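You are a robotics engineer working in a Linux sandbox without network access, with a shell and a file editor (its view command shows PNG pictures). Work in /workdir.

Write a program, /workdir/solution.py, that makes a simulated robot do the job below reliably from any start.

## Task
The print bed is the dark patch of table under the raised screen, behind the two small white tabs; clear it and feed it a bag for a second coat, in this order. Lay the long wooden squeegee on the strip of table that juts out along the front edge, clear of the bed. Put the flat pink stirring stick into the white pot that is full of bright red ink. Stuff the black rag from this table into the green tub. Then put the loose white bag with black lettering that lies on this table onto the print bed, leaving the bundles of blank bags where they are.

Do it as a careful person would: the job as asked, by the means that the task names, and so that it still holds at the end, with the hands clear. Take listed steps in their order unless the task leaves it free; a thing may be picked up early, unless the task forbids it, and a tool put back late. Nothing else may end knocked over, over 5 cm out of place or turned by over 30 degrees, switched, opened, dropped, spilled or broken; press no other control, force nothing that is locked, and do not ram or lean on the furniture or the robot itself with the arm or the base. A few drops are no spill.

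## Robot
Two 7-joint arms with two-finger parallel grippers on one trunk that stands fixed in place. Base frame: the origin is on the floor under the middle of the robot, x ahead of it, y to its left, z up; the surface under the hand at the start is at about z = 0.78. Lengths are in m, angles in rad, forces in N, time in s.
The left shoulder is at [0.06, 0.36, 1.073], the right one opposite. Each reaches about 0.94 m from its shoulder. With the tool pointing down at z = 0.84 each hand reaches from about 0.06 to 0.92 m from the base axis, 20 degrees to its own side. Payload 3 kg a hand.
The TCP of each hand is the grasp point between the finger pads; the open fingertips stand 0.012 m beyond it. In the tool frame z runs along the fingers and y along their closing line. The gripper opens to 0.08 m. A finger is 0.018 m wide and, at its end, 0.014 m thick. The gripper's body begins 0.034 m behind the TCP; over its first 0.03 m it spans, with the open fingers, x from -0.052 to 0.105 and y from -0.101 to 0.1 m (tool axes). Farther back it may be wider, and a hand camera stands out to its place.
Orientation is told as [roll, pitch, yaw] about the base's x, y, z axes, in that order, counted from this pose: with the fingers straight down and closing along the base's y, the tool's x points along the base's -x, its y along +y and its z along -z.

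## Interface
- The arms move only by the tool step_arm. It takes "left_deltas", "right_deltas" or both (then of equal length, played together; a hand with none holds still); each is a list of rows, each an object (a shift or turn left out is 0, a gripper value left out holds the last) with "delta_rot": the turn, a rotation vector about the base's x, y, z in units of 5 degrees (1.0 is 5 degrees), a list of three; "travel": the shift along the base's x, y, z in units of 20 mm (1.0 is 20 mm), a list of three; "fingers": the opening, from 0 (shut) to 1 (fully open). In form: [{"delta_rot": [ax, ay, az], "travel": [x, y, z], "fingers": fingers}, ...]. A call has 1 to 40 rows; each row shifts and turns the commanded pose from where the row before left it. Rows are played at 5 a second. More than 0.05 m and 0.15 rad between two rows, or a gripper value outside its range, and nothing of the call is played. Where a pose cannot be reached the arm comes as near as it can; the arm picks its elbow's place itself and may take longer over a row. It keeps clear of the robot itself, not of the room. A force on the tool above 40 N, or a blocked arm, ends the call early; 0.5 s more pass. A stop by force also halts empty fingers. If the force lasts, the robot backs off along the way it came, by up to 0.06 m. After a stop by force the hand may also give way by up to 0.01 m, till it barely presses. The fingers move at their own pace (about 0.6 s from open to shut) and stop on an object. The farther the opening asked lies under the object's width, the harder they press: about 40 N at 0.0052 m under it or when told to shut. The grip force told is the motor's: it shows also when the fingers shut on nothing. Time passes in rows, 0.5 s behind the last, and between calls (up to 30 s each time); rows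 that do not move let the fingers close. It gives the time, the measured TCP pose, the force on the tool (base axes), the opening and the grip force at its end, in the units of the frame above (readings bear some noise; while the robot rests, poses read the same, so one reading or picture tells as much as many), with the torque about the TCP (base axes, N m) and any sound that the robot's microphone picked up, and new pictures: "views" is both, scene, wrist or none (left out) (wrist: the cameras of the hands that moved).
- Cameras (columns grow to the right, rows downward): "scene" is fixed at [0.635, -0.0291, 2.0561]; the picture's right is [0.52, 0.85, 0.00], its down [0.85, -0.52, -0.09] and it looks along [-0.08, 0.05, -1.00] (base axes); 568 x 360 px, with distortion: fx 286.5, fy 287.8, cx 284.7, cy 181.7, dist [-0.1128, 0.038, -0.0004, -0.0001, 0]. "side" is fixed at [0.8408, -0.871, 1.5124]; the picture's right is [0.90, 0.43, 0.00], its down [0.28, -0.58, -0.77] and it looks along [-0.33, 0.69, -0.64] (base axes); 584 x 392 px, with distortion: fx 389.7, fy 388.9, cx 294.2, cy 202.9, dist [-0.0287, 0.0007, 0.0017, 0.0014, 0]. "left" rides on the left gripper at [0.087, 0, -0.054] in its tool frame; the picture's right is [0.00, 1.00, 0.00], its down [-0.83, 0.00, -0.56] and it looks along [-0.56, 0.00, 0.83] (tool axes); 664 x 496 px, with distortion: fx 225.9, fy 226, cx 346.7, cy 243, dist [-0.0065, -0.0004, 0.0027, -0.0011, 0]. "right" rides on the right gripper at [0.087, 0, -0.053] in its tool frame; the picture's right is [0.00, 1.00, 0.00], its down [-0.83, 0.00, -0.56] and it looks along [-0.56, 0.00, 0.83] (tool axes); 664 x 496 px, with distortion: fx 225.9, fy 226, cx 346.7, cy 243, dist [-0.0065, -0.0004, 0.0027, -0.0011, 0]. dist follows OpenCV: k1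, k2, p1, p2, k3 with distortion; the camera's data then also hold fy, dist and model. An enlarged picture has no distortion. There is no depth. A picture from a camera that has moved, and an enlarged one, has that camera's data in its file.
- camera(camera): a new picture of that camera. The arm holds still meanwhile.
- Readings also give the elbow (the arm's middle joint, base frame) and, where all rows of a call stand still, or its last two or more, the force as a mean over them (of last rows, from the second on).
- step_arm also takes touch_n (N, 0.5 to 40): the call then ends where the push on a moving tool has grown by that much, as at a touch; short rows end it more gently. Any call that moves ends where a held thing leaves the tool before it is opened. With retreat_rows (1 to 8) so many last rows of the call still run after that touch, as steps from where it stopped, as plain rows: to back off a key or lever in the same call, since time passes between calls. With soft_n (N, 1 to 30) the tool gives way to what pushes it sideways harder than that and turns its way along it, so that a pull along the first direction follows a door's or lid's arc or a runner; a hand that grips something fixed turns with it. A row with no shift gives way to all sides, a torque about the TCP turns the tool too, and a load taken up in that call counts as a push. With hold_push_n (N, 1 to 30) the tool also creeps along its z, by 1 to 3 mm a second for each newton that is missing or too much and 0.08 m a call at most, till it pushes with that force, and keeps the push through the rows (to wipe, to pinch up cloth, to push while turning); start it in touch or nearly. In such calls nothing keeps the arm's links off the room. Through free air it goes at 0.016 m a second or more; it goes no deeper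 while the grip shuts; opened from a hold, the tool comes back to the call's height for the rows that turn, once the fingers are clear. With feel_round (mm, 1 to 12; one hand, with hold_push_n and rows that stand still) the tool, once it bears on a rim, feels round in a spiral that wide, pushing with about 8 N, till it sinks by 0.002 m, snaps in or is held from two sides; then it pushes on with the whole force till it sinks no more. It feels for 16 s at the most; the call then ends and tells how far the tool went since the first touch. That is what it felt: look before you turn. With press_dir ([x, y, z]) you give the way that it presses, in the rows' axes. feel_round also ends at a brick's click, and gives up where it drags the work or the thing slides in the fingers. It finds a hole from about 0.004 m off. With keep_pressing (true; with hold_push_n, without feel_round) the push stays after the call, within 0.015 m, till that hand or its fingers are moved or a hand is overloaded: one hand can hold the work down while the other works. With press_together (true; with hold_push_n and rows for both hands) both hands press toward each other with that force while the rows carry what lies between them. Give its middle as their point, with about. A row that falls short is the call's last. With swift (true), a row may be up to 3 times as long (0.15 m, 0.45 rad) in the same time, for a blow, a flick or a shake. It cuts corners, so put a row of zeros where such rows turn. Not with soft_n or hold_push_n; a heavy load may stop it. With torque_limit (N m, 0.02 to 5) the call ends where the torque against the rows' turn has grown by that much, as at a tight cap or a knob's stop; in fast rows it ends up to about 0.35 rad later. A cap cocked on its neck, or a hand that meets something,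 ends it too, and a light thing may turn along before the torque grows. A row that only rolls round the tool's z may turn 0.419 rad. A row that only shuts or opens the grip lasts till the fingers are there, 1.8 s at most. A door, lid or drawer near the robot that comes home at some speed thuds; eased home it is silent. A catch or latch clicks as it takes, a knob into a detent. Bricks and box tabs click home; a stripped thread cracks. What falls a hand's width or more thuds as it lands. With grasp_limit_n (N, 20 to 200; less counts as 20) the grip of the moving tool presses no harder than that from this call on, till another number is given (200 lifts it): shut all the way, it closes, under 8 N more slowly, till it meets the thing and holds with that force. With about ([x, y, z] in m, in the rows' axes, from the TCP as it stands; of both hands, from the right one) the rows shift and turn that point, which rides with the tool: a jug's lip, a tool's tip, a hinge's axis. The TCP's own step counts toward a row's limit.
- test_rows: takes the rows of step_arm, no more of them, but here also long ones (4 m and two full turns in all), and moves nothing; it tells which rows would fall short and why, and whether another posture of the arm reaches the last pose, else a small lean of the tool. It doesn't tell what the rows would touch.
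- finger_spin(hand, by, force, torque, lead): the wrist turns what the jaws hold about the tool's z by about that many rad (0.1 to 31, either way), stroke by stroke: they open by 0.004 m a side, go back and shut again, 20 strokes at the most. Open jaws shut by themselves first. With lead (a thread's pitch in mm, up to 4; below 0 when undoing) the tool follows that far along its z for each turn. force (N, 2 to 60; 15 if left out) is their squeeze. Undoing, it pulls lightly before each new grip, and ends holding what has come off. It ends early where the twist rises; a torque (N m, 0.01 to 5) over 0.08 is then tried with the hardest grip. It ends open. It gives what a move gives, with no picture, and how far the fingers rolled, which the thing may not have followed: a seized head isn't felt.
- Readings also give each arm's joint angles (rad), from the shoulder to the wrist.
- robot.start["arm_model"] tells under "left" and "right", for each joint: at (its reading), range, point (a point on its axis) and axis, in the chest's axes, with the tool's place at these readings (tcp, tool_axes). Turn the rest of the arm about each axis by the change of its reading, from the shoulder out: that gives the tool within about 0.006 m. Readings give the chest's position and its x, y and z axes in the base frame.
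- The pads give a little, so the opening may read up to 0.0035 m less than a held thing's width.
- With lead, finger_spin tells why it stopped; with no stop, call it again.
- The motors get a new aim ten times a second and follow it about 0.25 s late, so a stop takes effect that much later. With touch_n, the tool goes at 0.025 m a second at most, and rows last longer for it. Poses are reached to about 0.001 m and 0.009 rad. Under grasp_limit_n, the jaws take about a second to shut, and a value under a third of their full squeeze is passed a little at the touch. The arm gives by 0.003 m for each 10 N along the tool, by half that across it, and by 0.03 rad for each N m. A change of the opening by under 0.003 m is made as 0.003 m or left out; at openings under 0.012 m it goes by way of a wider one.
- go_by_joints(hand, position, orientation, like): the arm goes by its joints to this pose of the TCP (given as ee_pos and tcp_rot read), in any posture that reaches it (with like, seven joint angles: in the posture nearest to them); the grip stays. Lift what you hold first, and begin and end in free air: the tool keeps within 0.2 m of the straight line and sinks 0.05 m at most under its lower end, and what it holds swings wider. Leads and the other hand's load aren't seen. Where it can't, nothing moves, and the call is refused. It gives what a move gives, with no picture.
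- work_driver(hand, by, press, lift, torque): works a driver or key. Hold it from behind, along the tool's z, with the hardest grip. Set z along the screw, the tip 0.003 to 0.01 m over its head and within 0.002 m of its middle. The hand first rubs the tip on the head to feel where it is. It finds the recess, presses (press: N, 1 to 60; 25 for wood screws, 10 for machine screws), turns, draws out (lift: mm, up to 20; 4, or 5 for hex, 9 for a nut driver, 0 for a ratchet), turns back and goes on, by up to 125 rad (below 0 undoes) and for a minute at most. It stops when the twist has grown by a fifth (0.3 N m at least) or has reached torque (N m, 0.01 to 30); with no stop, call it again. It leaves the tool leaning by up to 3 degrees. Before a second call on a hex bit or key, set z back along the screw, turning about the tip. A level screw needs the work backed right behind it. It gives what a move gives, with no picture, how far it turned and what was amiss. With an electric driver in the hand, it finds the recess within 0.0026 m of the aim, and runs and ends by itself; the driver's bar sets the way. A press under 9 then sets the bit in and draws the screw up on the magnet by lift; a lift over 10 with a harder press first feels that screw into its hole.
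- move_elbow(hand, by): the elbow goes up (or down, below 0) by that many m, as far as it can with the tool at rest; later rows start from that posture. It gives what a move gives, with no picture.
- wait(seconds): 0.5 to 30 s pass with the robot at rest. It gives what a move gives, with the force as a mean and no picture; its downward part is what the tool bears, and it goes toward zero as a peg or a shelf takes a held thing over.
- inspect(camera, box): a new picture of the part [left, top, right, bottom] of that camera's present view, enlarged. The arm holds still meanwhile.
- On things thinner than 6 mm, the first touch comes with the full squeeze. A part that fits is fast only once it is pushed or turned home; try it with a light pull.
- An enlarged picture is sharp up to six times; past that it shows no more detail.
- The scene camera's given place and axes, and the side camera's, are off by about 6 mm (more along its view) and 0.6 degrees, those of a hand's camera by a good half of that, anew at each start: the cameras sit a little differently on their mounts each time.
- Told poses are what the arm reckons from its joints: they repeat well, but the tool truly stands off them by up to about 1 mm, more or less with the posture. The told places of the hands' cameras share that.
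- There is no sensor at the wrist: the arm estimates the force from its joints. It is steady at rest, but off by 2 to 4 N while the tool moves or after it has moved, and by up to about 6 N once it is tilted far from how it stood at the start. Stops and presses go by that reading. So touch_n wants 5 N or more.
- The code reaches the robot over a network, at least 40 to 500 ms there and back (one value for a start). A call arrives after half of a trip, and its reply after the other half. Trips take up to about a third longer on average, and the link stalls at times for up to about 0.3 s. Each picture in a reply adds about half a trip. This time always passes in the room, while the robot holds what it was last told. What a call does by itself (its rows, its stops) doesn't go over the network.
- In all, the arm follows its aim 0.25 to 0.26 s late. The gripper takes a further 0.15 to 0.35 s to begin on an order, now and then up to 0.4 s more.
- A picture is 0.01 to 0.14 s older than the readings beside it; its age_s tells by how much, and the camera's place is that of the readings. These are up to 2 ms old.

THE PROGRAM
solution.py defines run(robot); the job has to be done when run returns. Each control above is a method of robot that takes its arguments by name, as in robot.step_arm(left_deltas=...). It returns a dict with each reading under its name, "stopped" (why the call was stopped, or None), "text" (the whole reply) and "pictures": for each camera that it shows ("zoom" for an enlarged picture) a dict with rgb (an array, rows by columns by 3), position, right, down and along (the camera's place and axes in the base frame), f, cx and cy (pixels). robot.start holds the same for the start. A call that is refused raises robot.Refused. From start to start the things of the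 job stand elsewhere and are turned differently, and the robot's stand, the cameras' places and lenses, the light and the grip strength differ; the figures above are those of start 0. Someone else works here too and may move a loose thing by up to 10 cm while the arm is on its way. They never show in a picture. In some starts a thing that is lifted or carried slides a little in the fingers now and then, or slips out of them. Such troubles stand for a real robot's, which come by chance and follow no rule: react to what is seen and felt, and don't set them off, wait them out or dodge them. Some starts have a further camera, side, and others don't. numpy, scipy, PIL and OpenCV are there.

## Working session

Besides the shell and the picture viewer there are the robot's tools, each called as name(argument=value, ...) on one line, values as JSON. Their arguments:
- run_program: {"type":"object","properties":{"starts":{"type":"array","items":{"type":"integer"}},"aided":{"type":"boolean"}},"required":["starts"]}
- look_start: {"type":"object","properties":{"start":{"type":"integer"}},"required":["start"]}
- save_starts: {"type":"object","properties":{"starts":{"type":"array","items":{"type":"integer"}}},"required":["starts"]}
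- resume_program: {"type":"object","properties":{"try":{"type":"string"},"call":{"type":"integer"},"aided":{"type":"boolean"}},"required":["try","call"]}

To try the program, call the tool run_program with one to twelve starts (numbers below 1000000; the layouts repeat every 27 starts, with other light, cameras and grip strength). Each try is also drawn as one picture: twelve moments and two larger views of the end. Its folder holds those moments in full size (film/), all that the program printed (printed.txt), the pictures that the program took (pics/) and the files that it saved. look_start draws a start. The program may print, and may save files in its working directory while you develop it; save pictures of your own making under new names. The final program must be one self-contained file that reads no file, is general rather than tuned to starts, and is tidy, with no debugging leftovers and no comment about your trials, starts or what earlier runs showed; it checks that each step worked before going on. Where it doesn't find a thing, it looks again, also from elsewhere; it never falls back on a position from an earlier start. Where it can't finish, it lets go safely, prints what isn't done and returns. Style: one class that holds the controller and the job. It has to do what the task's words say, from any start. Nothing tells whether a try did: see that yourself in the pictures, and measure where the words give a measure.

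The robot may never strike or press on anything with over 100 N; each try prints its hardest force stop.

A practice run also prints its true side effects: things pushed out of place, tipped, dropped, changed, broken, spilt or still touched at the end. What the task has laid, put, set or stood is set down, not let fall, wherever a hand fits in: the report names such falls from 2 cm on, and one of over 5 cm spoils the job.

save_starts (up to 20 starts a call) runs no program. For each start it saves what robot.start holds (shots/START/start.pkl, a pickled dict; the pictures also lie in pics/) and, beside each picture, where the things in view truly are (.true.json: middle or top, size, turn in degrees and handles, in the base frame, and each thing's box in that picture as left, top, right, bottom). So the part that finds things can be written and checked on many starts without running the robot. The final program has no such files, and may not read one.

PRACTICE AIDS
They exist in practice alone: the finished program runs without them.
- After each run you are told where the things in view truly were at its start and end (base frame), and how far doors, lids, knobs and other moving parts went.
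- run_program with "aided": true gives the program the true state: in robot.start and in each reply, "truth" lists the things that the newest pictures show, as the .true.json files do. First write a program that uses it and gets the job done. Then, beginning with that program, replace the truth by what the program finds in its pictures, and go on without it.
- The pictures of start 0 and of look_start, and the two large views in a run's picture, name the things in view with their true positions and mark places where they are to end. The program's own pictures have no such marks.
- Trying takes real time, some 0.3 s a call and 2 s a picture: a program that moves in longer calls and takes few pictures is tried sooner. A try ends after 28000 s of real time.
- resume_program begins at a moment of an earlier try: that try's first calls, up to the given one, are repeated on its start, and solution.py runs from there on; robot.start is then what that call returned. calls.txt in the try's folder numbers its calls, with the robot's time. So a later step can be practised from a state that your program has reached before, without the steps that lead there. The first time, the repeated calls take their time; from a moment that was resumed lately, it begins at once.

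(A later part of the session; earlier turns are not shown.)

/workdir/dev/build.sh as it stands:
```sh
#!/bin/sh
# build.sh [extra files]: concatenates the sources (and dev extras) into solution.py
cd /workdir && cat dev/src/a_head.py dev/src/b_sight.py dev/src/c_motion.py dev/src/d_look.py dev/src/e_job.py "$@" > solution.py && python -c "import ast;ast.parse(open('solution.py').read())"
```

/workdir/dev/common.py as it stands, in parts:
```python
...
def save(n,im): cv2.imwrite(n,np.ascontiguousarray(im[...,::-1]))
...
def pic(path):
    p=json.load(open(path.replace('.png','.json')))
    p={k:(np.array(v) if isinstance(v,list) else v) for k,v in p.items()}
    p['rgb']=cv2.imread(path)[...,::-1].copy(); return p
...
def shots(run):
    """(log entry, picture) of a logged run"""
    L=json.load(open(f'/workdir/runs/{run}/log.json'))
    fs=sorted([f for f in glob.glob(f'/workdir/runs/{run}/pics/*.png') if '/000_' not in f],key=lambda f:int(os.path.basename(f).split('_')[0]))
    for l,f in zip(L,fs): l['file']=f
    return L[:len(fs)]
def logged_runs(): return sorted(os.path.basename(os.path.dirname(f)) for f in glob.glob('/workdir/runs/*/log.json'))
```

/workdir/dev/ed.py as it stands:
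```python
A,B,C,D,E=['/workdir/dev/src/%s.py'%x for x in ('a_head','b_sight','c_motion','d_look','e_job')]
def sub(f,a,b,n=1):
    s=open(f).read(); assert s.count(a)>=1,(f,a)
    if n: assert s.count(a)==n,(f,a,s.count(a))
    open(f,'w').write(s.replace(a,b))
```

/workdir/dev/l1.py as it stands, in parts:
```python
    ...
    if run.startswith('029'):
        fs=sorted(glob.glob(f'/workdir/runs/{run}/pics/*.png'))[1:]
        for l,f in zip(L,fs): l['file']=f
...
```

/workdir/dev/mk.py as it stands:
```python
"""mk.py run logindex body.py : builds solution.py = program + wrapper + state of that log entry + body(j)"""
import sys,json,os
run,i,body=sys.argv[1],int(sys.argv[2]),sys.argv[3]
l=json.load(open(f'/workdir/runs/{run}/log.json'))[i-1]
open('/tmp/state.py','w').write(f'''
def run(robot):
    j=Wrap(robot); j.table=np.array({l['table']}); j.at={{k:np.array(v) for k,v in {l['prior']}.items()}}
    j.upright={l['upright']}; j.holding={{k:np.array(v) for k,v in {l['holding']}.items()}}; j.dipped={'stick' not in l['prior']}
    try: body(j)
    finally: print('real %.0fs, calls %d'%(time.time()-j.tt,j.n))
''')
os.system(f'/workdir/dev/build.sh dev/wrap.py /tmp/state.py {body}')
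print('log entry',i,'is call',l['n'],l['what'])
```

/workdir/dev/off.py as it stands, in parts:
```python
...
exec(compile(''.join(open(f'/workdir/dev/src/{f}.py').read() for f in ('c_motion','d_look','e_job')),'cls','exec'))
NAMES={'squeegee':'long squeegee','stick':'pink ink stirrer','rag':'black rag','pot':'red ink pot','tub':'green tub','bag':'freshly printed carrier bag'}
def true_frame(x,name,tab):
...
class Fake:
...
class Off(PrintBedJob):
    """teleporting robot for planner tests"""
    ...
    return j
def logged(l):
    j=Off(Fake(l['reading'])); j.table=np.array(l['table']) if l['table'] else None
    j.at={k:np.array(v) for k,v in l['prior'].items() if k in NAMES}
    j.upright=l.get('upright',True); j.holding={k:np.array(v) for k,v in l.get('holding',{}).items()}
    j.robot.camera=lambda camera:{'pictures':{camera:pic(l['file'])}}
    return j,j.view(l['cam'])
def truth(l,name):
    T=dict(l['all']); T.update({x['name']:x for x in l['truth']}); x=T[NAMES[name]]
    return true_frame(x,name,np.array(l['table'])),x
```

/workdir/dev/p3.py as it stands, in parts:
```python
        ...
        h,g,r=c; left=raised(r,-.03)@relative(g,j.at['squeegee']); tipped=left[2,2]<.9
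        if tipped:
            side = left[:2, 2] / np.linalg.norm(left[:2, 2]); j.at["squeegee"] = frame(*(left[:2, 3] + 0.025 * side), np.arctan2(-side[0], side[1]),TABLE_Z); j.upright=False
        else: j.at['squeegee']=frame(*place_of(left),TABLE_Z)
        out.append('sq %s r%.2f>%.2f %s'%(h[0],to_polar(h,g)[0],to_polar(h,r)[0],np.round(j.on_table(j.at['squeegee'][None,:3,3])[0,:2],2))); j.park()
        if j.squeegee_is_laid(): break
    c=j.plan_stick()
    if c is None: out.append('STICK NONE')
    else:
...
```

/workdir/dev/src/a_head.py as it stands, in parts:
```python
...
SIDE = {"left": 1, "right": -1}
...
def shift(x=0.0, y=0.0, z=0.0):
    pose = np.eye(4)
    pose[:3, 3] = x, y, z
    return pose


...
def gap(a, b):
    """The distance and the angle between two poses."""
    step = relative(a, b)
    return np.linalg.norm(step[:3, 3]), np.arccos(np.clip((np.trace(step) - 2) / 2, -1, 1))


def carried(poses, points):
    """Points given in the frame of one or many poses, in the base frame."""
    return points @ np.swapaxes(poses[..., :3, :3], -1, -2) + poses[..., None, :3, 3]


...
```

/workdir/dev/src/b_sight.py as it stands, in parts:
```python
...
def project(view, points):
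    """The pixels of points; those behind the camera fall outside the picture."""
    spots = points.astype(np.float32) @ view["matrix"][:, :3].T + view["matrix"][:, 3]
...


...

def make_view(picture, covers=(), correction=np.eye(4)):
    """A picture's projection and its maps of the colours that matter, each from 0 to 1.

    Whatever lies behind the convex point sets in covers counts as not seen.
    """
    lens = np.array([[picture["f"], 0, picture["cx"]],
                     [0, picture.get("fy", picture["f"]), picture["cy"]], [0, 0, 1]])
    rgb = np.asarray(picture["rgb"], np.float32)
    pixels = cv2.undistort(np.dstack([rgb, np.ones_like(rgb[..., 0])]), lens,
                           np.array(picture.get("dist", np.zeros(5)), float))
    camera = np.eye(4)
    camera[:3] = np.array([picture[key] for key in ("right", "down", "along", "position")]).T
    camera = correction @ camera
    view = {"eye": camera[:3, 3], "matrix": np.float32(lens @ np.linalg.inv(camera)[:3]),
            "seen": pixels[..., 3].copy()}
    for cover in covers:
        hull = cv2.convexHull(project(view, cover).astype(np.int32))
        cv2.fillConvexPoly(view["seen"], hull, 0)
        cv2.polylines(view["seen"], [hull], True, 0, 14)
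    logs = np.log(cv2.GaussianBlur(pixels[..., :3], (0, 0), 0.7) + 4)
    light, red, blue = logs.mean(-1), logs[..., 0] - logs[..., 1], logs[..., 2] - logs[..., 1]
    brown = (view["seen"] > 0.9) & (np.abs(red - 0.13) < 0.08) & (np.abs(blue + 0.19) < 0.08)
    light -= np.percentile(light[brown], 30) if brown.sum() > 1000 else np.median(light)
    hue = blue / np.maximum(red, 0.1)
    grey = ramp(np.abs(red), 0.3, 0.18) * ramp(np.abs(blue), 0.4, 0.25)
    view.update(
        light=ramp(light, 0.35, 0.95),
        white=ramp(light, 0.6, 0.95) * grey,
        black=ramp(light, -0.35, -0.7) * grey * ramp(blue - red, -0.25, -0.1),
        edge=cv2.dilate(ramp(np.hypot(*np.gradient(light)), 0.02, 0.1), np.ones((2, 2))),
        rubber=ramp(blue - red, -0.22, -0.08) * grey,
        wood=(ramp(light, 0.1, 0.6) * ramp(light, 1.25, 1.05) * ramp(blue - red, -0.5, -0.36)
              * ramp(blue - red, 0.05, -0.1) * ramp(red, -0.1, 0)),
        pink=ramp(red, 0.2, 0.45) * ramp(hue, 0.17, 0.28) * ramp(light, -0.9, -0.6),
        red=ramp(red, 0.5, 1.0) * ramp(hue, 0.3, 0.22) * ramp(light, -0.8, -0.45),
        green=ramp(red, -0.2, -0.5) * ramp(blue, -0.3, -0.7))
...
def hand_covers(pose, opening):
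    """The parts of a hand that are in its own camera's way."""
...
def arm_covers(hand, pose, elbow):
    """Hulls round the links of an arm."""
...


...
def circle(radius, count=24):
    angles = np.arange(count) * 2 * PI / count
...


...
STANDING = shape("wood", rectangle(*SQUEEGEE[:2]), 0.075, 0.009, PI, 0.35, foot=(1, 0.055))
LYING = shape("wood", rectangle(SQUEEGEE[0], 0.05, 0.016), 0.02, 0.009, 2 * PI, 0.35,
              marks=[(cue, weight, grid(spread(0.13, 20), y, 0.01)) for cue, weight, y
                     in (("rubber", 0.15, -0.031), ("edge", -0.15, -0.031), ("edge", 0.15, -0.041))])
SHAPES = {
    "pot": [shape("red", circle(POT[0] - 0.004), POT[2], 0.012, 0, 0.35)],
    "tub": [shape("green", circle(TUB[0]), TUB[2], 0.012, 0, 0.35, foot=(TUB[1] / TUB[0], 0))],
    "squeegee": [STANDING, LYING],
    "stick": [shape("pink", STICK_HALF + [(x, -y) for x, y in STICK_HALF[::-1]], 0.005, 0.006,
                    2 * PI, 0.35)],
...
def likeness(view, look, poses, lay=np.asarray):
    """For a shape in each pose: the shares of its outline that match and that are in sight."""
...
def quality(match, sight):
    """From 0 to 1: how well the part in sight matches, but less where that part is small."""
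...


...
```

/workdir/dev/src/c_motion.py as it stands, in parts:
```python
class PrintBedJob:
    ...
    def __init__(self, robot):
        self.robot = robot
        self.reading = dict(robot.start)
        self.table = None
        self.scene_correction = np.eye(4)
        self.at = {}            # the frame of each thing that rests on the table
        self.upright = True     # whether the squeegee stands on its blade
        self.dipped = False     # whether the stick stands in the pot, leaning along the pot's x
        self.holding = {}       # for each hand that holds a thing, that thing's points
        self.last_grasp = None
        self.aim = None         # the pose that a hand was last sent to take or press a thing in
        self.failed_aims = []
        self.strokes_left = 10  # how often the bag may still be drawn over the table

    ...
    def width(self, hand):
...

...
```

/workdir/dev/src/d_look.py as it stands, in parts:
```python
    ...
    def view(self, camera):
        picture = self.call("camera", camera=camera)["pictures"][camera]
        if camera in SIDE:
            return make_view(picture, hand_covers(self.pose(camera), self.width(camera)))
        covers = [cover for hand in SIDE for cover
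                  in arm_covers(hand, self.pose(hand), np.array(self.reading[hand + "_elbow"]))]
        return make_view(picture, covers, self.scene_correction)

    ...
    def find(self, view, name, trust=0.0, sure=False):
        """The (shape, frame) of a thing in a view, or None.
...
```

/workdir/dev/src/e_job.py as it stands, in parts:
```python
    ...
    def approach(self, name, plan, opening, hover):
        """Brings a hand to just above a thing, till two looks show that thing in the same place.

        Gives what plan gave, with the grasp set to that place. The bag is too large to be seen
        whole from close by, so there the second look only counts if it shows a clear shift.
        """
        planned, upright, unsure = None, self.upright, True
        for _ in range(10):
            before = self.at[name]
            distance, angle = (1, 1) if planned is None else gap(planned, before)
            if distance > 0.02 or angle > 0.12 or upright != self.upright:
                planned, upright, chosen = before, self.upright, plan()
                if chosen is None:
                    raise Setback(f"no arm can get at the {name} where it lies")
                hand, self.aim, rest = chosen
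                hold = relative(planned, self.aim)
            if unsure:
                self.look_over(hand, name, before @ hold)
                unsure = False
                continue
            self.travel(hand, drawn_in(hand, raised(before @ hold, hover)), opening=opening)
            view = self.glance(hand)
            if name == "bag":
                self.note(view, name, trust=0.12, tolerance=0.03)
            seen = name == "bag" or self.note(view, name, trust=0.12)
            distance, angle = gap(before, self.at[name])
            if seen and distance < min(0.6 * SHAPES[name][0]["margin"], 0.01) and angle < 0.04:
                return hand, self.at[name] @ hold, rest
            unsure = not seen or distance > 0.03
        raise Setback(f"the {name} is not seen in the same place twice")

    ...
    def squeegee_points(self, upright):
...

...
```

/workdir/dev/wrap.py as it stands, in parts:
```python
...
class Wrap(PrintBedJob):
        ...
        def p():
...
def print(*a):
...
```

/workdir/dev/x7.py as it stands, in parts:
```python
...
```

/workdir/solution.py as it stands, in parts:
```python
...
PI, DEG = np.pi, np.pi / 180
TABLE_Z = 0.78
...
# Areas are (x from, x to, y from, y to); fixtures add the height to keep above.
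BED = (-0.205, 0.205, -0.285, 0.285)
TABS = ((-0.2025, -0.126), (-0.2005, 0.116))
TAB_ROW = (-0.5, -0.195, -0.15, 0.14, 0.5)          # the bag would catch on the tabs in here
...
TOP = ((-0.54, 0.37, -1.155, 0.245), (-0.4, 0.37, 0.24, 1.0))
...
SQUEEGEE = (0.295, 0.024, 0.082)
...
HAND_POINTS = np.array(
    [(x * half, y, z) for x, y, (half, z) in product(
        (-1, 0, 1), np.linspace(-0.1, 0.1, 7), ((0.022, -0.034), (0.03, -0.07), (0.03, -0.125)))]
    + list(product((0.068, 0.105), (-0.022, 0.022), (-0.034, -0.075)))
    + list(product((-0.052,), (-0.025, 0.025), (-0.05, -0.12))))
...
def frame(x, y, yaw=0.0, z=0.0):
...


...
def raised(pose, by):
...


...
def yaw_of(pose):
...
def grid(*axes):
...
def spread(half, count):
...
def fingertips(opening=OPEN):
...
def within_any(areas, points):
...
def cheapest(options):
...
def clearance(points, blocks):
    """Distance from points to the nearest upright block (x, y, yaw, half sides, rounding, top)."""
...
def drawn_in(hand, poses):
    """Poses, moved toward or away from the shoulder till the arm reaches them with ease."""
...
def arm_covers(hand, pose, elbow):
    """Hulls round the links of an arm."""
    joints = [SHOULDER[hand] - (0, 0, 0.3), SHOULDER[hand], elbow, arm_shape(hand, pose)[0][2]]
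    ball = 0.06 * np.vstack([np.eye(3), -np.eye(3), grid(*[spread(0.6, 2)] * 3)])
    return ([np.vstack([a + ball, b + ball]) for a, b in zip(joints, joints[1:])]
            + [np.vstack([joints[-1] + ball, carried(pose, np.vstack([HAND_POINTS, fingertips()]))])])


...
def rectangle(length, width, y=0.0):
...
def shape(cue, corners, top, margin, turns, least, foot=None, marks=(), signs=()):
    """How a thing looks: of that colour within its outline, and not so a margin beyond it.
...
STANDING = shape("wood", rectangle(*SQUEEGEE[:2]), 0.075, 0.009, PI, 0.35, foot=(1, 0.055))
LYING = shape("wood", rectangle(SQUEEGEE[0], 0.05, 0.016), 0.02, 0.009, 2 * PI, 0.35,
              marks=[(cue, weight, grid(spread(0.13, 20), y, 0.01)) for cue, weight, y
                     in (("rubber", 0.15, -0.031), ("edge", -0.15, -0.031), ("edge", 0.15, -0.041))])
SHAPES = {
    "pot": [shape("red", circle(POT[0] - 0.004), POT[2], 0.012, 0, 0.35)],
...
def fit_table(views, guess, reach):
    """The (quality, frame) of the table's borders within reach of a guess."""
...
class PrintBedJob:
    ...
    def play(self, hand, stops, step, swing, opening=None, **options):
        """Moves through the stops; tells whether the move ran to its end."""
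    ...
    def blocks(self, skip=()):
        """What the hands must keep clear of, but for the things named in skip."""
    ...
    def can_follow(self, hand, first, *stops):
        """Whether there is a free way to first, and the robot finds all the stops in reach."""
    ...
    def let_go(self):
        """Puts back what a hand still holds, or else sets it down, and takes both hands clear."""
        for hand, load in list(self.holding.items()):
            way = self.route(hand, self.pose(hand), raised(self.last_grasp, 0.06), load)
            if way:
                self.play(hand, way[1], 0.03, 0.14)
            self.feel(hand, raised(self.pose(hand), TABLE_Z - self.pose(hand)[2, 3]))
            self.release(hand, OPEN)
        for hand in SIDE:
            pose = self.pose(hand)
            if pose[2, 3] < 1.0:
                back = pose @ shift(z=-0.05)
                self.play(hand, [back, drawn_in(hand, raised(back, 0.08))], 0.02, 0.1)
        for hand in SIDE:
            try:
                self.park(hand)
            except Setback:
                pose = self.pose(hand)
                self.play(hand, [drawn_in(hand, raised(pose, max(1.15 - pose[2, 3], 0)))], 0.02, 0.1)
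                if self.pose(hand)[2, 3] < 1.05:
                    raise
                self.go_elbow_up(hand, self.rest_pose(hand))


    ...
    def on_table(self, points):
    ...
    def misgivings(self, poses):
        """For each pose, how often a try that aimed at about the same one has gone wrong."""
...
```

```bash
cd /workdir/dev; cat > /tmp/e.py <<'EOF'
from ed import *
sub(B,'''def make_view(picture, covers=(), correction=np.eye(4)):
    """A picture's projection and its maps of the colours that matter, each from 0 to 1.

    Whatever lies behind the convex point sets in covers counts as not seen.
    """''','''def blanked(view, covers):
    """The map of what is in sight, less what lies behind these convex sets of points."""
    seen = view["seen"].copy()
    for cover in covers:
        hull = cv2.convexHull(project(view, cover).astype(np.int32))
        cv2.fillConvexPoly(seen, hull, 0)
        cv2.polylines(seen, [hull], True, 0, 14)
    return seen


def make_view(picture, covers, wood, correction=np.eye(4)):
    """A picture's projection and its maps of the colours that matter, each from 0 to 1.

    Covers are in the camera's way. Brightness is measured against the table's brown, which the
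    paler wood must not be taken for.
    """''')
sub(B,'''            "seen": pixels[..., 3].copy()}
    for cover in covers:
        hull = cv2.convexHull(project(view, cover).astype(np.int32))
        cv2.fillConvexPoly(view["seen"], hull, 0)
        cv2.polylines(view["seen"], [hull], True, 0, 14)
''','''            "seen": pixels[..., 3]}
    view["seen"] = blanked(view, covers)
''')
sub(B,'''    brown = (view["seen"] > 0.9) & (np.abs(red - 0.13) < 0.08) & (np.abs(blue + 0.19) < 0.08)
''','''    brown = (np.abs(red - 0.13) < 0.08) & (np.abs(blue + 0.19) < 0.08) & (blanked(view, wood) > 0.9)
''')
sub(D,'''        if camera in SIDE:
            return make_view(picture, hand_covers(self.pose(camera), self.width(camera)))
''','''        wood = [carried(pose, self.squeegee_points(self.upright))
                for name, pose in self.at.items() if name == "squeegee"]
        if camera in SIDE:
            return make_view(picture, hand_covers(self.pose(camera), self.width(camera)), wood)
''')
sub(D,'make_view(picture, covers, self.scene_correction)','make_view(picture, covers, wood, self.scene_correction)')
sub(E,'''        Gives what plan gave, with the grasp set to that place. The bag is too large to be seen
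        whole from close by, so there the second look only counts if it shows a clear shift.
        """
        planned, upright, unsure = None, self.upright, True
''','''        Gives what plan gave, with the grasp set to that place. The bag is too large to be seen
        whole from close by, so there the second look only counts if it shows a clear shift.
        If a thing is twice not made out from close by, the look from farther off has to do.
        """
        planned, upright, unsure, misses = None, self.upright, True, 0
''')
sub(E,'''            distance, angle = gap(before, self.at[name])
            if seen and distance < min(0.6 * SHAPES[name][0]["margin"], 0.01) and angle < 0.04:
''','''            misses += not seen
            distance, angle = gap(before, self.at[name])
            steady = distance < min(0.6 * SHAPES[name][0]["margin"], 0.01) and angle < 0.04
            if steady and (seen or misses > 1):
''')
EOF
PYTHONPATH=. python /tmp/e.py
cat > l3.py <<'EOF'
from off import *
for run in sys.argv[1:]:
    L=shots(run)
    if run.startswith('029'):
        fs=sorted(glob.glob(f'/workdir/runs/{run}/pics/*.png'))[1:]
        for l,f in zip(L,fs): l['file']=f
    out=[]
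    for i,l in enumerate(L):
        if l['cam']=='scene' or 'squeegee' not in l['prior'] or not ('squeegee' in l['what'] or run.startswith('029')) or l.get('holding'): continue
        j,v=logged(l); f=j.find(v,'squeegee',0.12 if 'look_over' not in l['what'] else 0)
        if f is None: out.append('#%d none'%(i+1)); continue
        m,s=likeness(v,f[0],f[1][None]); t=truth(l,'squeegee')[0]
        out.append('#%d %s q%.2f e%.0f'%(i+1,'U' if f[0] is STANDING else 'L',quality(m,s)[0],1000*np.linalg.norm((f[1]-t)[:2,3])))
    print(run[4:],' | '.join(out))
EOF
python l3.py 029_start67 $(ls ../runs | grep -E '^(021|022|026|028)')
```

```text
start67 #1 L q0.75 e4 | #2 L q0.75 e3 | #3 U q0.38 e95 | #4 L q0.76 e3 | #5 U q0.39 e95 | #6 L q0.75 e3 | #7 U q0.38 e96 | #8 L q0.75 e3 | #9 U q0.38 e95 | #10 L q0.75 e3 | #11 L q0.35 e1
start10 #5 U q0.78 e6 | #6 U q0.66 e3 | #8 L q0.82 e3
start11 #5 L q0.81 e3 | #6 L q0.65 e2 | #8 L q0.69 e4
start21 #5 U q0.73 e1 | #6 U q0.75 e4 | #8 L q0.64 e1
start26 #5 U q0.67 e10 | #6 U q0.62 e7 | #8 L q0.78 e4
start31 #5 U q0.72 e5 | #6 U q0.61 e12 | #7 U q0.63 e17 | #9 L q0.68 e4
start32 #5 U q0.81 e3 | #6 U q0.71 e9 | #7 U q0.72 e11 | #9 L q0.84 e3
start33 #5 U q0.82 e2 | #6 U q0.84 e10 | #7 U q0.83 e13 | #9 L q0.66 e2
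start35 #5 U q0.74 e8 | #6 U q0.70 e4 | #7 U q0.71 e7 | #9 L q0.81 e7
start36 #5 U q0.77 e13 | #6 U q0.66 e10 | #8 L q0.51 e6
start40 #5 U q0.77 e3 | #6 U q0.72 e2 | #8 L q0.87 e2 | #9 L q0.73 e4 | #10 L q0.73 e2
start41 #5 U q0.79 e8 | #6 U q0.86 e12 | #8 L q0.73 e4
start42 #5 U q0.79 e9 | #6 U q0.68 e14 | #8 L q0.77 e7
start43 #5 U q0.77 e9 | #6 U q0.86 e16 | #7 U q0.85 e15 | #9 L q0.83 e3
start44 #5 U q0.76 e4 | #6 U q0.76 e16 | #7 U q0.75 e16 | #9 L q0.74 e5
start45 #5 U q0.76 e1 | #6 U q0.75 e13 | #7 U q0.75 e15 | #9 L q0.62 e4
start46 #5 U q0.83 e1 | #6 U q0.83 e8 | #7 U q0.82 e8 | #9 L q0.87 e0
start47 #5 U q0.72 e3 | #6 U q0.73 e16 | #7 U q0.72 e15 | #9 L q0.61 e1
start51 #5 U q0.78 e7 | #6 U q0.88 e18 | #7 U q0.63 e15 | #9 L q0.76 e6
start49 #5 U q0.83 e6 | #6 U q0.70 e10 | #7 U q0.70 e12 | #9 L q0.78 e6
start50 #5 U q0.78 e4 | #6 U q0.77 e11 | #7 U q0.76 e10 | #9 L q0.76 e2
start52 #5 U q0.82 e6 | #6 U q0.69 e7 | #8 L q0.45 e2
start54 #5 U q0.78 e4 | #6 U q0.64 e8 | #8 L q0.61 e3
start55 #5 U q0.79 e2 | #6 U q0.62 e4 | #8 L q0.80 e3
start56 #5 U q0.83 e2 | #6 U q0.75 e4 | #8 L q0.69 e4
start57 #5 U q0.66 e5 | #6 U q0.77 e19 | #7 U q0.78 e16 | #9 L q0.69 e3
start61 #5 U q0.81 e2 | #6 U q0.84 e3 | #8 U q0.82 e2 | #9 U q0.82 e2 | #10 U q0.61 e37 | #11 U q0.80 e3 | #12 U q0.78 e8 | #13 U q0.85 e13 | #15 L q0.91 e4 | #16 L q0.82 e6
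start66 #5 U q0.80 e1 | #6 U q0.69 e5
start67 #5 U q0.77 e5 | #6 U q0.75 e7 | #8 L q0.76 e3
```

```bash
cd /workdir/dev; cat > l4.py <<'EOF'
from off import *
run='029_start67'; L=shots(run)
fs=sorted(glob.glob(f'/workdir/runs/{run}/pics/*.png'))[1:]
for l,f in zip(L,fs): l['file']=f
l=L[2]; j,v=logged(l); p=pic(l['file'])
K=np.array([[p['f'],0,p['cx']],[0,p.get('fy',p['f']),p['cy']],[0,0,1]]); im=cv2.undistort(np.float32(p['rgb']),K,np.array(p['dist'],float))
logs=np.log(cv2.GaussianBlur(im,(0,0),.7)+4); light,red,blue=logs.mean(-1),logs[...,0]-logs[...,1],logs[...,2]-logs[...,1]
wood=[carried(j.at['squeegee'],j.squeegee_points(j.upright))]
brown=(np.abs(red-.13)<.08)&(np.abs(blue+.19)<.08)&(blanked(v,wood)>.9)
print(brown.sum(),np.percentile(light[brown],30),np.median(light),np.percentile(light[v['seen']>.9],[10,25,40,50]))
for u,w in ((370,100),(360,200),(370,300),(400,40)): print(light[w,u],red[w,u],blue[w,u])
g=lambda m:np.dstack([np.uint8(255*m)]*3)
a=np.uint8(im).copy()
for u in project(v,carried(j.at['squeegee'],LYING['points'])): cv2.circle(a,(int(u[0]),int(u[1])),2,(0,255,0),-1)
save('/workdir/out/m.png',np.vstack([np.hstack([a,g(v['wood'])]),np.hstack([g(brown),g(v['seen'].clip(0,1))])])[::2,::2])
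EOF
python l4.py
```

```text
4206 4.525092 4.6488075 [3.92381232 4.18503821 4.43828926 4.60488296]
4.690804 0.093557835 -0.18088579
4.8624115 0.10487366 -0.19812298
4.695253 0.10958433 -0.12013054
4.2898226 0.037041664 -0.0733552
```

View /workdir/out/m.png

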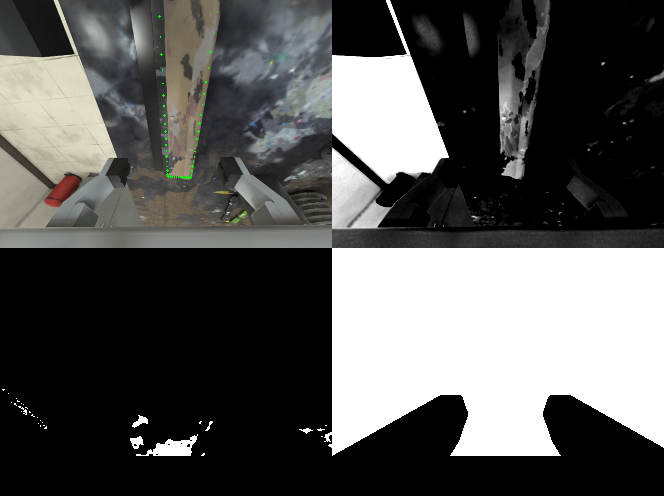

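```bash
cd /workdir/dev; cat > /tmp/e.py <<'EOF'
from ed import *
sub(B,'''def make_view(picture, covers, wood, correction=np.eye(4)):
    """A picture's projection and its maps of the colours that matter, each from 0 to 1.

    Covers are in the camera's way. Brightness is measured against the table's brown, which the
    paler wood must not be taken for.
    """''','''def make_view(picture, covers, wood, level, correction):
    """A picture's projection and its maps of the colours that matter, each from 0 to 1.

    Covers are in the camera's way. Brightness is measured against the table's brown, which the
    paler wood must not be taken for; where little of it is in sight, against the given level.
    """''')
sub(B,'''    light -= np.percentile(light[brown], 30) if brown.sum() > 1000 else np.median(light)
''','''    if brown.mean() > (0.005 if level is None else 0.03):
        level = np.percentile(light[brown], 30)
    light -= np.median(light) if level is None else level
''')
sub(B,'''    view.update(
        light=''','''    view.update(
        level=level,
        light=''')
sub(D,'''        if camera in SIDE:
            return make_view(picture, hand_covers(self.pose(camera), self.width(camera)), wood)
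        covers = [cover for hand in SIDE for cover
                  in arm_covers(hand, self.pose(hand), np.array(self.reading[hand + "_elbow"]))]
        return make_view(picture, covers, wood, self.scene_correction)
''','''        if camera in SIDE:
            covers, correction = hand_covers(self.pose(camera), self.width(camera)), np.eye(4)
        else:
            covers = [cover for hand in SIDE for cover
                      in arm_covers(hand, self.pose(hand), np.array(self.reading[hand + "_elbow"]))]
            correction = self.scene_correction
        view = make_view(picture, covers, wood, self.levels.get(camera), correction)
        self.levels[camera] = view["level"]
        return view
''')
sub(C,'''        self.at = {}            #''','''        self.levels = {}        # how bright each camera last showed the bare table
        self.at = {}            #''')
EOF
PYTHONPATH=. python /tmp/e.py
python - <<'EOF'
import re
s=open('/workdir/dev/off.py').read()
s=s.replace("def logged(l):\n    j=Off(Fake(l['reading']));","LEVELS={}\ndef logged(l):\n    j=Off(Fake(l['reading'])); j.levels=LEVELS.setdefault(os.path.dirname(l['file']),{});")
open('/workdir/dev/off.py','w').write(s)
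EOF
cat > l5.py <<'EOF'
from off import *
for run in logged_runs():
    if run[:3] not in ('026','028'): continue
    out=[]
    for i,l in enumerate(shots(run)):
        j,v=logged(l); p=pic(l['file'])
        K=np.array([[p['f'],0,p['cx']],[0,p.get('fy',p['f']),p['cy']],[0,0,1]]); im=cv2.undistort(np.float32(p['rgb']),K,np.array(p['dist'],float))
        logs=np.log(cv2.GaussianBlur(im,(0,0),.7)+4); light,red,blue=logs.mean(-1),logs[...,0]-logs[...,1],logs[...,2]-logs[...,1]
        wood=[carried(j.at['squeegee'],j.squeegee_points(j.upright))] if 'squeegee' in j.at else []
        brown=(np.abs(red-.13)<.08)&(np.abs(blue+.19)<.08)&(blanked(v,wood)>.9)
        if brown.mean()<.05: out.append('#%d%s %.3f'%(i+1,l['cam'][0],brown.mean()))
    print(run,*out)
EOF
python l5.py; python l3.py 029_start67; grep -n "make_view" *.py | head
```

```text
026_start41
026_start42
026_start43
026_start44 #2l 0.045
026_start45
026_start46
026_start47
026_start51
028_start49
028_start50 #2l 0.032
028_start52
028_start54
028_start55
028_start56
028_start57
028_start61 #21r 0.042
028_start66
028_start67
start67 #1 L q0.75 e4 | #2 L q0.75 e3 | #3 L q0.70 e3 | #4 L q0.76 e3 | #5 L q0.69 e7 | #6 L q0.75 e3 | #7 L q0.70 e7 | #8 L q0.75 e3 | #9 L q0.67 e4 | #10 L q0.75 e3 | #11 L q0.69 e4
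v1.py:4:        d,T=load(s); o,R=tframe(T); yield s,[make_view(d['pictures'][c],covers(d,c)) for c in ('scene','left','right')],frame(*o,np.arctan2(R[1,0],R[0,0]),TABLE_Z)
vc.py:9:def lview(l): return make_view(pic(l['file']),covers(l['reading'],l['cam']))
```

```bash
cd /workdir; python dev/mk.py 028_start67 8 dev/x7.py
```

```text
log entry 8 is call 35 lay_squeegee/look_over/glance/view
```

resume_program(try="028_start67", call=35, aided=true)

```text
start 67: the program ran to its end; ended at 161 s after 25 calls; force stops 0; side effects: squeegee is still touched; picture: runs/030_start67/film.png
truly, at the start (base frame, m): long squeegee middle [0.825, 0.03, 0.821], turned 14.0 degrees; table front strip top [0.375, -0.595, 0.78], turned -90.0 degrees; pink ink stirrer middle [0.88, -0.206, 0.783], turned -156.0 degrees; red ink pot middle [0.324, -0.045, 0.828], turned 96.0 degrees; black rag middle [0.759, -0.332, 0.789], its own corners [[0.691, -0.384, 0.78], [0.823, -0.389, 0.78], [0.83, -0.267, 0.78], [0.678, -0.268, 0.784]], 72% lying open; green tub middle [0.484, -0.281, 0.835], turned 131.0 degrees; freshly printed carrier bag middle [0.763, 0.413, 0.812], its own corners [[0.792, 0.755, 0.819], [0.441, 0.33, 0.78], [0.731, 0.08, 0.78], [1.083, 0.495, 0.782]], 100% lying open; print bed top [0.792, -0.143, 0.78], turned -90.0 degrees; lid middle [0.777, -0.566, 1.008], turned 4.0 degrees; large thinner bottle middle [0.777, -0.566, 0.896], turned 4.0 degrees; green ink pot middle [0.675, -0.6, 0.828], turned -50.0 degrees; banded bag bundle middle [0.811, 0.506, 0.813], turned -89.0 degrees; banded bag bundle middle [0.814, 0.495, 0.804], turned -88.0 degrees
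truly, at the end (base frame, m): long squeegee middle [0.364, -0.553, 0.826], turned -88.0 degrees; table front strip top [0.375, -0.595, 0.78], turned -90.0 degrees; pink ink stirrer middle [0.88, -0.206, 0.783], turned -156.0 degrees; red ink pot middle [0.324, -0.045, 0.828], turned 96.0 degrees; black rag middle [0.759, -0.332, 0.789], its own corners [[0.691, -0.384, 0.78], [0.823, -0.389, 0.78], [0.83, -0.267, 0.78], [0.678, -0.268, 0.784]], 72% lying open; green tub middle [0.484, -0.281, 0.835], turned 131.0 degrees; freshly printed carrier bag middle [0.763, 0.413, 0.812], its own corners [[0.792, 0.755, 0.819], [0.441, 0.33, 0.78], [0.731, 0.08, 0.78], [1.083, 0.495, 0.782]], 100% lying open; print bed top [0.792, -0.143, 0.78], turned -90.0 degrees; black ink pot middle [0.58, -0.745, 0.823], turned 30.0 degrees; green ink pot middle [0.675, -0.6, 0.828], turned -50.0 degrees; black ink stirrer middle [0.56, -0.9, 0.783], turned -82.0 degrees; large thinner bottle middle [0.777, -0.566, 0.896], turned 4.0 degrees; tin lid middle [0.713, -0.799, 0.84], turned 145.0 degrees; tin lid middle [0.713, -0.799, 0.818], turned 51.0 degrees; tin lid middle [0.716, -0.799, 0.851], turned -168.0 degrees; tin lid middle [0.714, -0.802, 0.862], turned -121.0 degrees
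held t 108.8 w 0.0614 z 0.8017 [0.0039, -0.0103, 0.0124] (83, [0.773, 0.807]) [-0.607, 0.168, 0.035, 2.761, -0.171, 0.269, 1.121]
[0.372, -0.556, -0.236, -1.759, -0.064, -0.004]
far t 118.8 w 0.0614 z 0.8368 [0.0042, -0.0112, 0.0115] (83, [0.809, 0.843]) [0.103, 0.634, 0.483, 1.88, -0.44, 0.794, 1.464]
home t 127.2 w 0.0614 z 0.8377 [0.0036, -0.0109, 0.0124] (83, [0.808, 0.843]) [-0.635, 0.037, 0.077, 2.779, -0.113, 0.375, 1.079]
far t 135.6 w 0.0614 z 0.8365 [0.0037, -0.0109, 0.0122] (83, [0.808, 0.842]) [0.086, 0.635, 0.504, 1.885, -0.476, 0.792, 1.288]
home t 144.1 w 0.0614 z 0.8366 [0.0043, -0.011, 0.0124] (83, [0.808, 0.843]) [-0.66, 0.04, 0.098, 2.777, -0.131, 0.38, 1.089]
far t 152.3 w 0.0614 z 0.8361 [0.004, -0.011, 0.0118] (83, [0.808, 0.842]) [0.075, 0.602, 0.485, 1.969, -0.51, 0.628, -0.744]
home t 160.6 w 0.0614 z 0.8377 [0.0044, -0.0111, 0.0124] (83, [0.809, 0.844]) [-0.654, 0.035, 0.094, 2.779, -0.115, 0.38, 1.073]
real 116s, calls 25
```

```bash
cd /workdir; tail -c 60 dev/src/d_look.py | od -c | tail -3; for f in dev/src/*.py; do tail -c 3 $f | od -c | head -1; done; dev/build.sh; python -m pyflakes solution.py 2>&1 | head; python -m pycodestyle --max-line-length=100 solution.py 2>&1 | head -5; awk 'length>100{print FILENAME":"FNR": "length": "$0}' dev/src/*.py; python - <<'EOF'
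import ast,re
src=open('/workdir/solution.py').read(); t=ast.parse(src)
names=set()
for n in ast.walk(t):
    if isinstance(n,(ast.FunctionDef,)): names.add(n.name)
for n in t.body:
    if isinstance(n,ast.Assign):
        for x in ast.walk(n.targets[0]):
            if isinstance(x,ast.Name): names.add(x.id)
print([n for n in names if len(re.findall(r'\b'+n+r'\b',src))<2])
EOF
```

```text
0000040   S   H   A   P   E   S   )  \n                                
0000060   r   e   t   u   r   n       T   r   u   e  \n
0000074
0000000  \n  \n  \n
0000000  \n  \n  \n
0000000   )  \n  \n
0000000   u   e  \n
0000000   (   )  \n
python3.13: No module named pyflakes
python3.13: No module named pycodestyle
dev/src/b_sight.py:109: 101:     fingers = [np.vstack([grid(spread(0.011, 2), opening / 2 + np.array([0, 0.015]), (-0.01, 0.013)),
dev/src/b_sight.py:120: 102:             + [np.vstack([joints[-1] + ball, carried(pose, np.vstack([HAND_POINTS, fingertips()]))])])
dev/src/b_sight.py:163: 101:                      in (("rubber", 0.15, -0.031), ("edge", -0.15, -0.031), ("edge", 0.15, -0.041))])
dev/src/c_motion.py:146: 106:                 risky = (clearance(below, self.blocks()) < 0.005) | ~within_any(TOP, self.on_table(below))
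dev/src/c_motion.py:262: 101:                 self.play(hand, [drawn_in(hand, raised(pose, max(1.15 - pose[2, 3], 0)))], 0.02, 0.1)
dev/src/d_look.py:122: 101:             choices = grid(np.array([0, -30, 30, -60, 60, -100, 100, 180]) * DEG, (0, 0.2, 0.4, 0.6),
dev/src/d_look.py:162: 102:         self.scene_correction = self.table @ np.linalg.inv(fit_table(views[:1], self.table, 0.036)[1])
dev/src/e_job.py:69: 103:             options += [(total[i], hand, grasps[i]) for i in np.flatnonzero(np.isfinite(total) & free)]
dev/src/e_job.py:105: 103:         for across, along, yaw in product(spread(0.035, 3), np.arange(*ends, 0.04), spread(PI / 2, 2)):
dev/src/e_job.py:186: 101:             self.at["squeegee"] = frame(*(left[:2, 3] + 0.025 * side), np.arctan2(-side[0], side[1]),
dev/src/e_job.py:235: 104:         slants = [(PI, lean) for lean in (0, 10, 20, 30, 36, 42)] + [(0, lean) for lean in (0, -8, -16)]
dev/src/e_job.py:494: 102:                         strokes.append((total.min() + 0.02 * self.misgivings(poses[0]), hand, opening,
dev/src/e_job.py:497: 101:             if self.can_follow(hand, drawn_in(hand, raised(poses[0], 0.16)), *poses[::4], poses[-1]):
dev/src/e_job.py:511: 101:         self.play(hand, stops[1:], 0.02, 0.08, hold_push_n=8 if opening else 5, press_dir=[0, 0, -1])
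['BED', 'run', '__init__']
```

```bash
cd /workdir/dev; cat > /tmp/e.py <<'EOF'
from ed import *
sub(A,'BED = (-0.205, 0.205, -0.285, 0.285)\n','')
sub(B,'''    fingers = [np.vstack([grid(spread(0.011, 2), opening / 2 + np.array([0, 0.015]), (-0.01, 0.013)),
                          grid(spread(0.016, 2), opening / 2 + np.array([0.01, 0.05]), -0.034)])
               * (1, side, 1) for side in (-1, 1)]
    return [carried(pose, part) for part in (body, *fingers)]
''','''    finger = np.vstack([grid(spread(0.011, 2), (0, 0.015), (-0.01, 0.013)),
                        grid(spread(0.016, 2), (0.01, 0.05), -0.034)]) + (0, opening / 2, 0)
    return [carried(pose, part) for part in (body, finger, finger * (1, -1, 1))]
''')
sub(B,'''    return ([np.vstack([a + ball, b + ball]) for a, b in zip(joints, joints[1:])]
            + [np.vstack([joints[-1] + ball, carried(pose, np.vstack([HAND_POINTS, fingertips()]))])])
''','''    gripper = carried(pose, np.vstack([HAND_POINTS, fingertips()]))
    return ([np.vstack([a + ball, b + ball]) for a, b in zip(joints, joints[1:])]
            + [np.vstack([joints[-1] + ball, gripper])])
''')
sub(B,'''LYING = shape("wood", rectangle(SQUEEGEE[0], 0.05, 0.016), 0.02, 0.009, 2 * PI, 0.35,
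              marks=[(cue, weight, grid(spread(0.13, 20), y, 0.01)) for cue, weight, y
                     in (("rubber", 0.15, -0.031), ("edge", -0.15, -0.031), ("edge", 0.15, -0.041))])
''','''BLADE, BLADE_EDGE = (grid(spread(0.13, 20), y, 0.01) for y in (-0.031, -0.041))
LYING = shape("wood", rectangle(SQUEEGEE[0], 0.05, 0.016), 0.02, 0.009, 2 * PI, 0.35,
              marks=[("rubber", 0.15, BLADE), ("edge", -0.15, BLADE), ("edge", 0.15, BLADE_EDGE)])
''')
sub(C,'''                risky = (clearance(below, self.blocks()) < 0.005) | ~within_any(TOP, self.on_table(below))
                cost += 0.03 * risky.any(1).sum()
''','''                over_floor = ~within_any(TOP, self.on_table(below))
                cost += 0.03 * (over_floor | (clearance(below, self.blocks()) < 0.005)).any(1).sum()
''')
sub(C,'''                pose = self.pose(hand)
                self.play(hand, [drawn_in(hand, raised(pose, max(1.15 - pose[2, 3], 0)))], 0.02, 0.1)
''','''                high = raised(self.pose(hand), max(1.15 - self.pose(hand)[2, 3], 0))
                self.play(hand, [drawn_in(hand, high)], 0.02, 0.1)
''')
sub(D,'''            choices = grid(np.array([0, -30, 30, -60, 60, -100, 100, 180]) * DEG, (0, 0.2, 0.4, 0.6),
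                           spread(0.15, 5), spread(0.12, 3), (0.17, 0.24, 0.32, 0.42, 0.52))
''','''            swings = np.array([0, -30, 30, -60, 60, -100, 100, 180]) * DEG
            choices = grid(swings, (0, 0.2, 0.4, 0.6), spread(0.15, 5), spread(0.12, 3),
                           (0.17, 0.24, 0.32, 0.42, 0.52))
''')
sub(D,'''        self.scene_correction = self.table @ np.linalg.inv(fit_table(views[:1], self.table, 0.036)[1])
''','''        from_above = fit_table(views[:1], self.table, 0.036)[1]
        self.scene_correction = self.table @ np.linalg.inv(from_above)
''')
sub(E,'''            options += [(total[i], hand, grasps[i]) for i in np.flatnonzero(np.isfinite(total) & free)]
''','''            usable = np.flatnonzero(np.isfinite(total) & free)
            options += [(total[i], hand, grasps[i]) for i in usable]
''')
sub(E,'''        for across, along, yaw in product(spread(0.035, 3), np.arange(*ends, 0.04), spread(PI / 2, 2)):
''','''        for across, along, yaw in grid(spread(0.035, 3), np.arange(*ends, 0.04), spread(PI / 2, 2)):
''')
sub(E,'''        if tipped:
            side = left[:2, 2] / np.linalg.norm(left[:2, 2])
            self.at["squeegee"] = frame(*(left[:2, 3] + 0.025 * side), np.arctan2(-side[0], side[1]),
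                                        TABLE_Z)
        else:
            self.at["squeegee"] = frame(*left[:2, 3], yaw_of(left), TABLE_Z)
''','''        middle, yaw = left[:2, 3], yaw_of(left)
        if tipped:
            side = left[:2, 2] / np.linalg.norm(left[:2, 2])
            middle, yaw = middle + 0.025 * side, np.arctan2(-side[0], side[1])
        self.at["squeegee"] = frame(*middle, yaw, TABLE_Z)
''')
sub(E,'''        slants = [(PI, lean) for lean in (0, 10, 20, 30, 36, 42)] + [(0, lean) for lean in (0, -8, -16)]
''','''        slants = [*grid(PI, (0, 10, 20, 30, 36, 42)), *grid(0, (0, -8, -16))]
''')
sub(E,'''                        strokes.append((total.min() + 0.02 * self.misgivings(poses[0]), hand, opening,
                                        poses[:np.argmin(total) + 1]))
        for _, hand, opening, poses in cheapest(strokes)[:12]:
            if self.can_follow(hand, drawn_in(hand, raised(poses[0], 0.16)), *poses[::4], poses[-1]):
''','''                        cost = total.min() + 0.02 * self.misgivings(poses[0])
                        strokes.append((cost, hand, opening, poses[:np.argmin(total) + 1]))
        for _, hand, opening, poses in cheapest(strokes)[:12]:
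            above = drawn_in(hand, raised(poses[0], 0.16))
            if self.can_follow(hand, above, *poses[::4], poses[-1]):
''')
sub(E,'''        self.play(hand, stops[1:], 0.02, 0.08, hold_push_n=8 if opening else 5, press_dir=[0, 0, -1])
''','''        push = 8 if opening else 5
        self.play(hand, stops[1:], 0.02, 0.08, hold_push_n=push, press_dir=[0, 0, -1])
''')
open(D,'a').write('\n')
EOF
PYTHONPATH=. python /tmp/e.py; cd ..; dev/build.sh; awk 'length>100{print FILENAME":"FNR": "length": "$0}' solution.py; wc solution.py; grep -n -B2 -A1 "# -----" solution.py | head -60; grep -n "BED\b" dev/*.py | head -5; cd dev; timeout 500 python p3.py "range(0,27,3)" 0 2>&1 | tail -12
```

```text
 1580  9258 77702 solution.py
583-        self.strokes_left = 10  # how often the bag may still be drawn over the table
584-
585:    # ------------------------------------------------------------------ moving
586-
--
832-
833-
834:    # ------------------------------------------------------------------ looking
835-
--
1000-        return True
1001-
1002:    # ------------------------------------------------------------------ taking things
1003-
--
1072-        return cheapest(options)
1073-
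1074:    # ------------------------------------------------------------------ the squeegee
1075-
--
1195-        return self.squeegee_is_laid()
1196-
1197:    # ------------------------------------------------------------------ the stick
1198-
--
1328-        return self.note(view, "pot") and self.stick_is_in_pot(view)
1329-
1330:    # ------------------------------------------------------------------ the rag
1331-
--
1426-        return self.rag_is_in_tub(hand)
1427-
1428:    # ------------------------------------------------------------------ the bag
1429-
--
1528-        return self.bag_is_within(0.035, 7 * DEG)
1529-
1530:    # ------------------------------------------------------------------ the job
1531-
dev/l1.py:18:        bed=within(BED,sp,.02)&(v['seen']>.9); st=within(STRIP,sp,.02)&(v['seen']>.9)
0 None 7s sq r r0.59>0.33 [-0.46 -0.49] | st r r0.75>0.35 x-0.068 lean30 room0.006 | rag r r0.65>0.39 off0.000 lean0 z0.863
3 None 7s sq r r0.59>0.49 [-0.41 -0.69] | st r r0.71>0.30 x-0.055 lean30 room0.011 | rag r r0.65>0.35 off0.000 lean0 z0.870
6 None 6s sq r r0.63>0.34 [-0.42 -0.37] | st r r0.78>0.38 x0.068 lean30 room0.019 | rag r r0.65>0.29 off0.000 lean0 z0.875
9 None 7s sq r r0.58>0.33 [-0.46 -0.49] | st r r0.79>0.46 x-0.068 lean30 room0.014 | rag r r0.65>0.25 off0.000 lean0 z0.882
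12 None 6s sq r r0.56>0.34 [-0.42 -0.37] | st r r0.77>0.33 x0.068 lean30 room0.033 | rag r r0.65>0.21 off0.000 lean0 z0.892
15 None 6s sq r r0.80>0.47 [-0.41  0.03] | st l r0.84>0.44 x-0.068 lean36 room0.026 | rag r r0.67>0.32 off0.000 lean0 z0.875
18 None 7s sq r r0.59>0.47 [-0.41 -0.61] | st r r0.75>0.30 x-0.068 lean30 room0.033 | rag r r0.65>0.36 off0.000 lean0 z0.866
21 None 8s sq r r0.63>0.46 [-0.41 -0.65] | st r r0.79>0.34 x-0.068 lean30 room0.033 | rag r r0.65>0.23 off0.000 lean0 z0.892
24 None 4s sq r r0.49>0.32 [-0.42 -0.01] | st r r0.84>0.48 x-0.068 lean30 room0.033 | rag r r0.65>0.33 off0.000 lean0 z0.870
```

```bash
cd /workdir; python - <<'EOF'
p='dev/src/c_motion.py'; s=open(p).read().rstrip('\n')+'\n\n'; open(p,'w').write(s)
EOF
dev/build.sh dev/wrap.py
```

```text
(no output)
```

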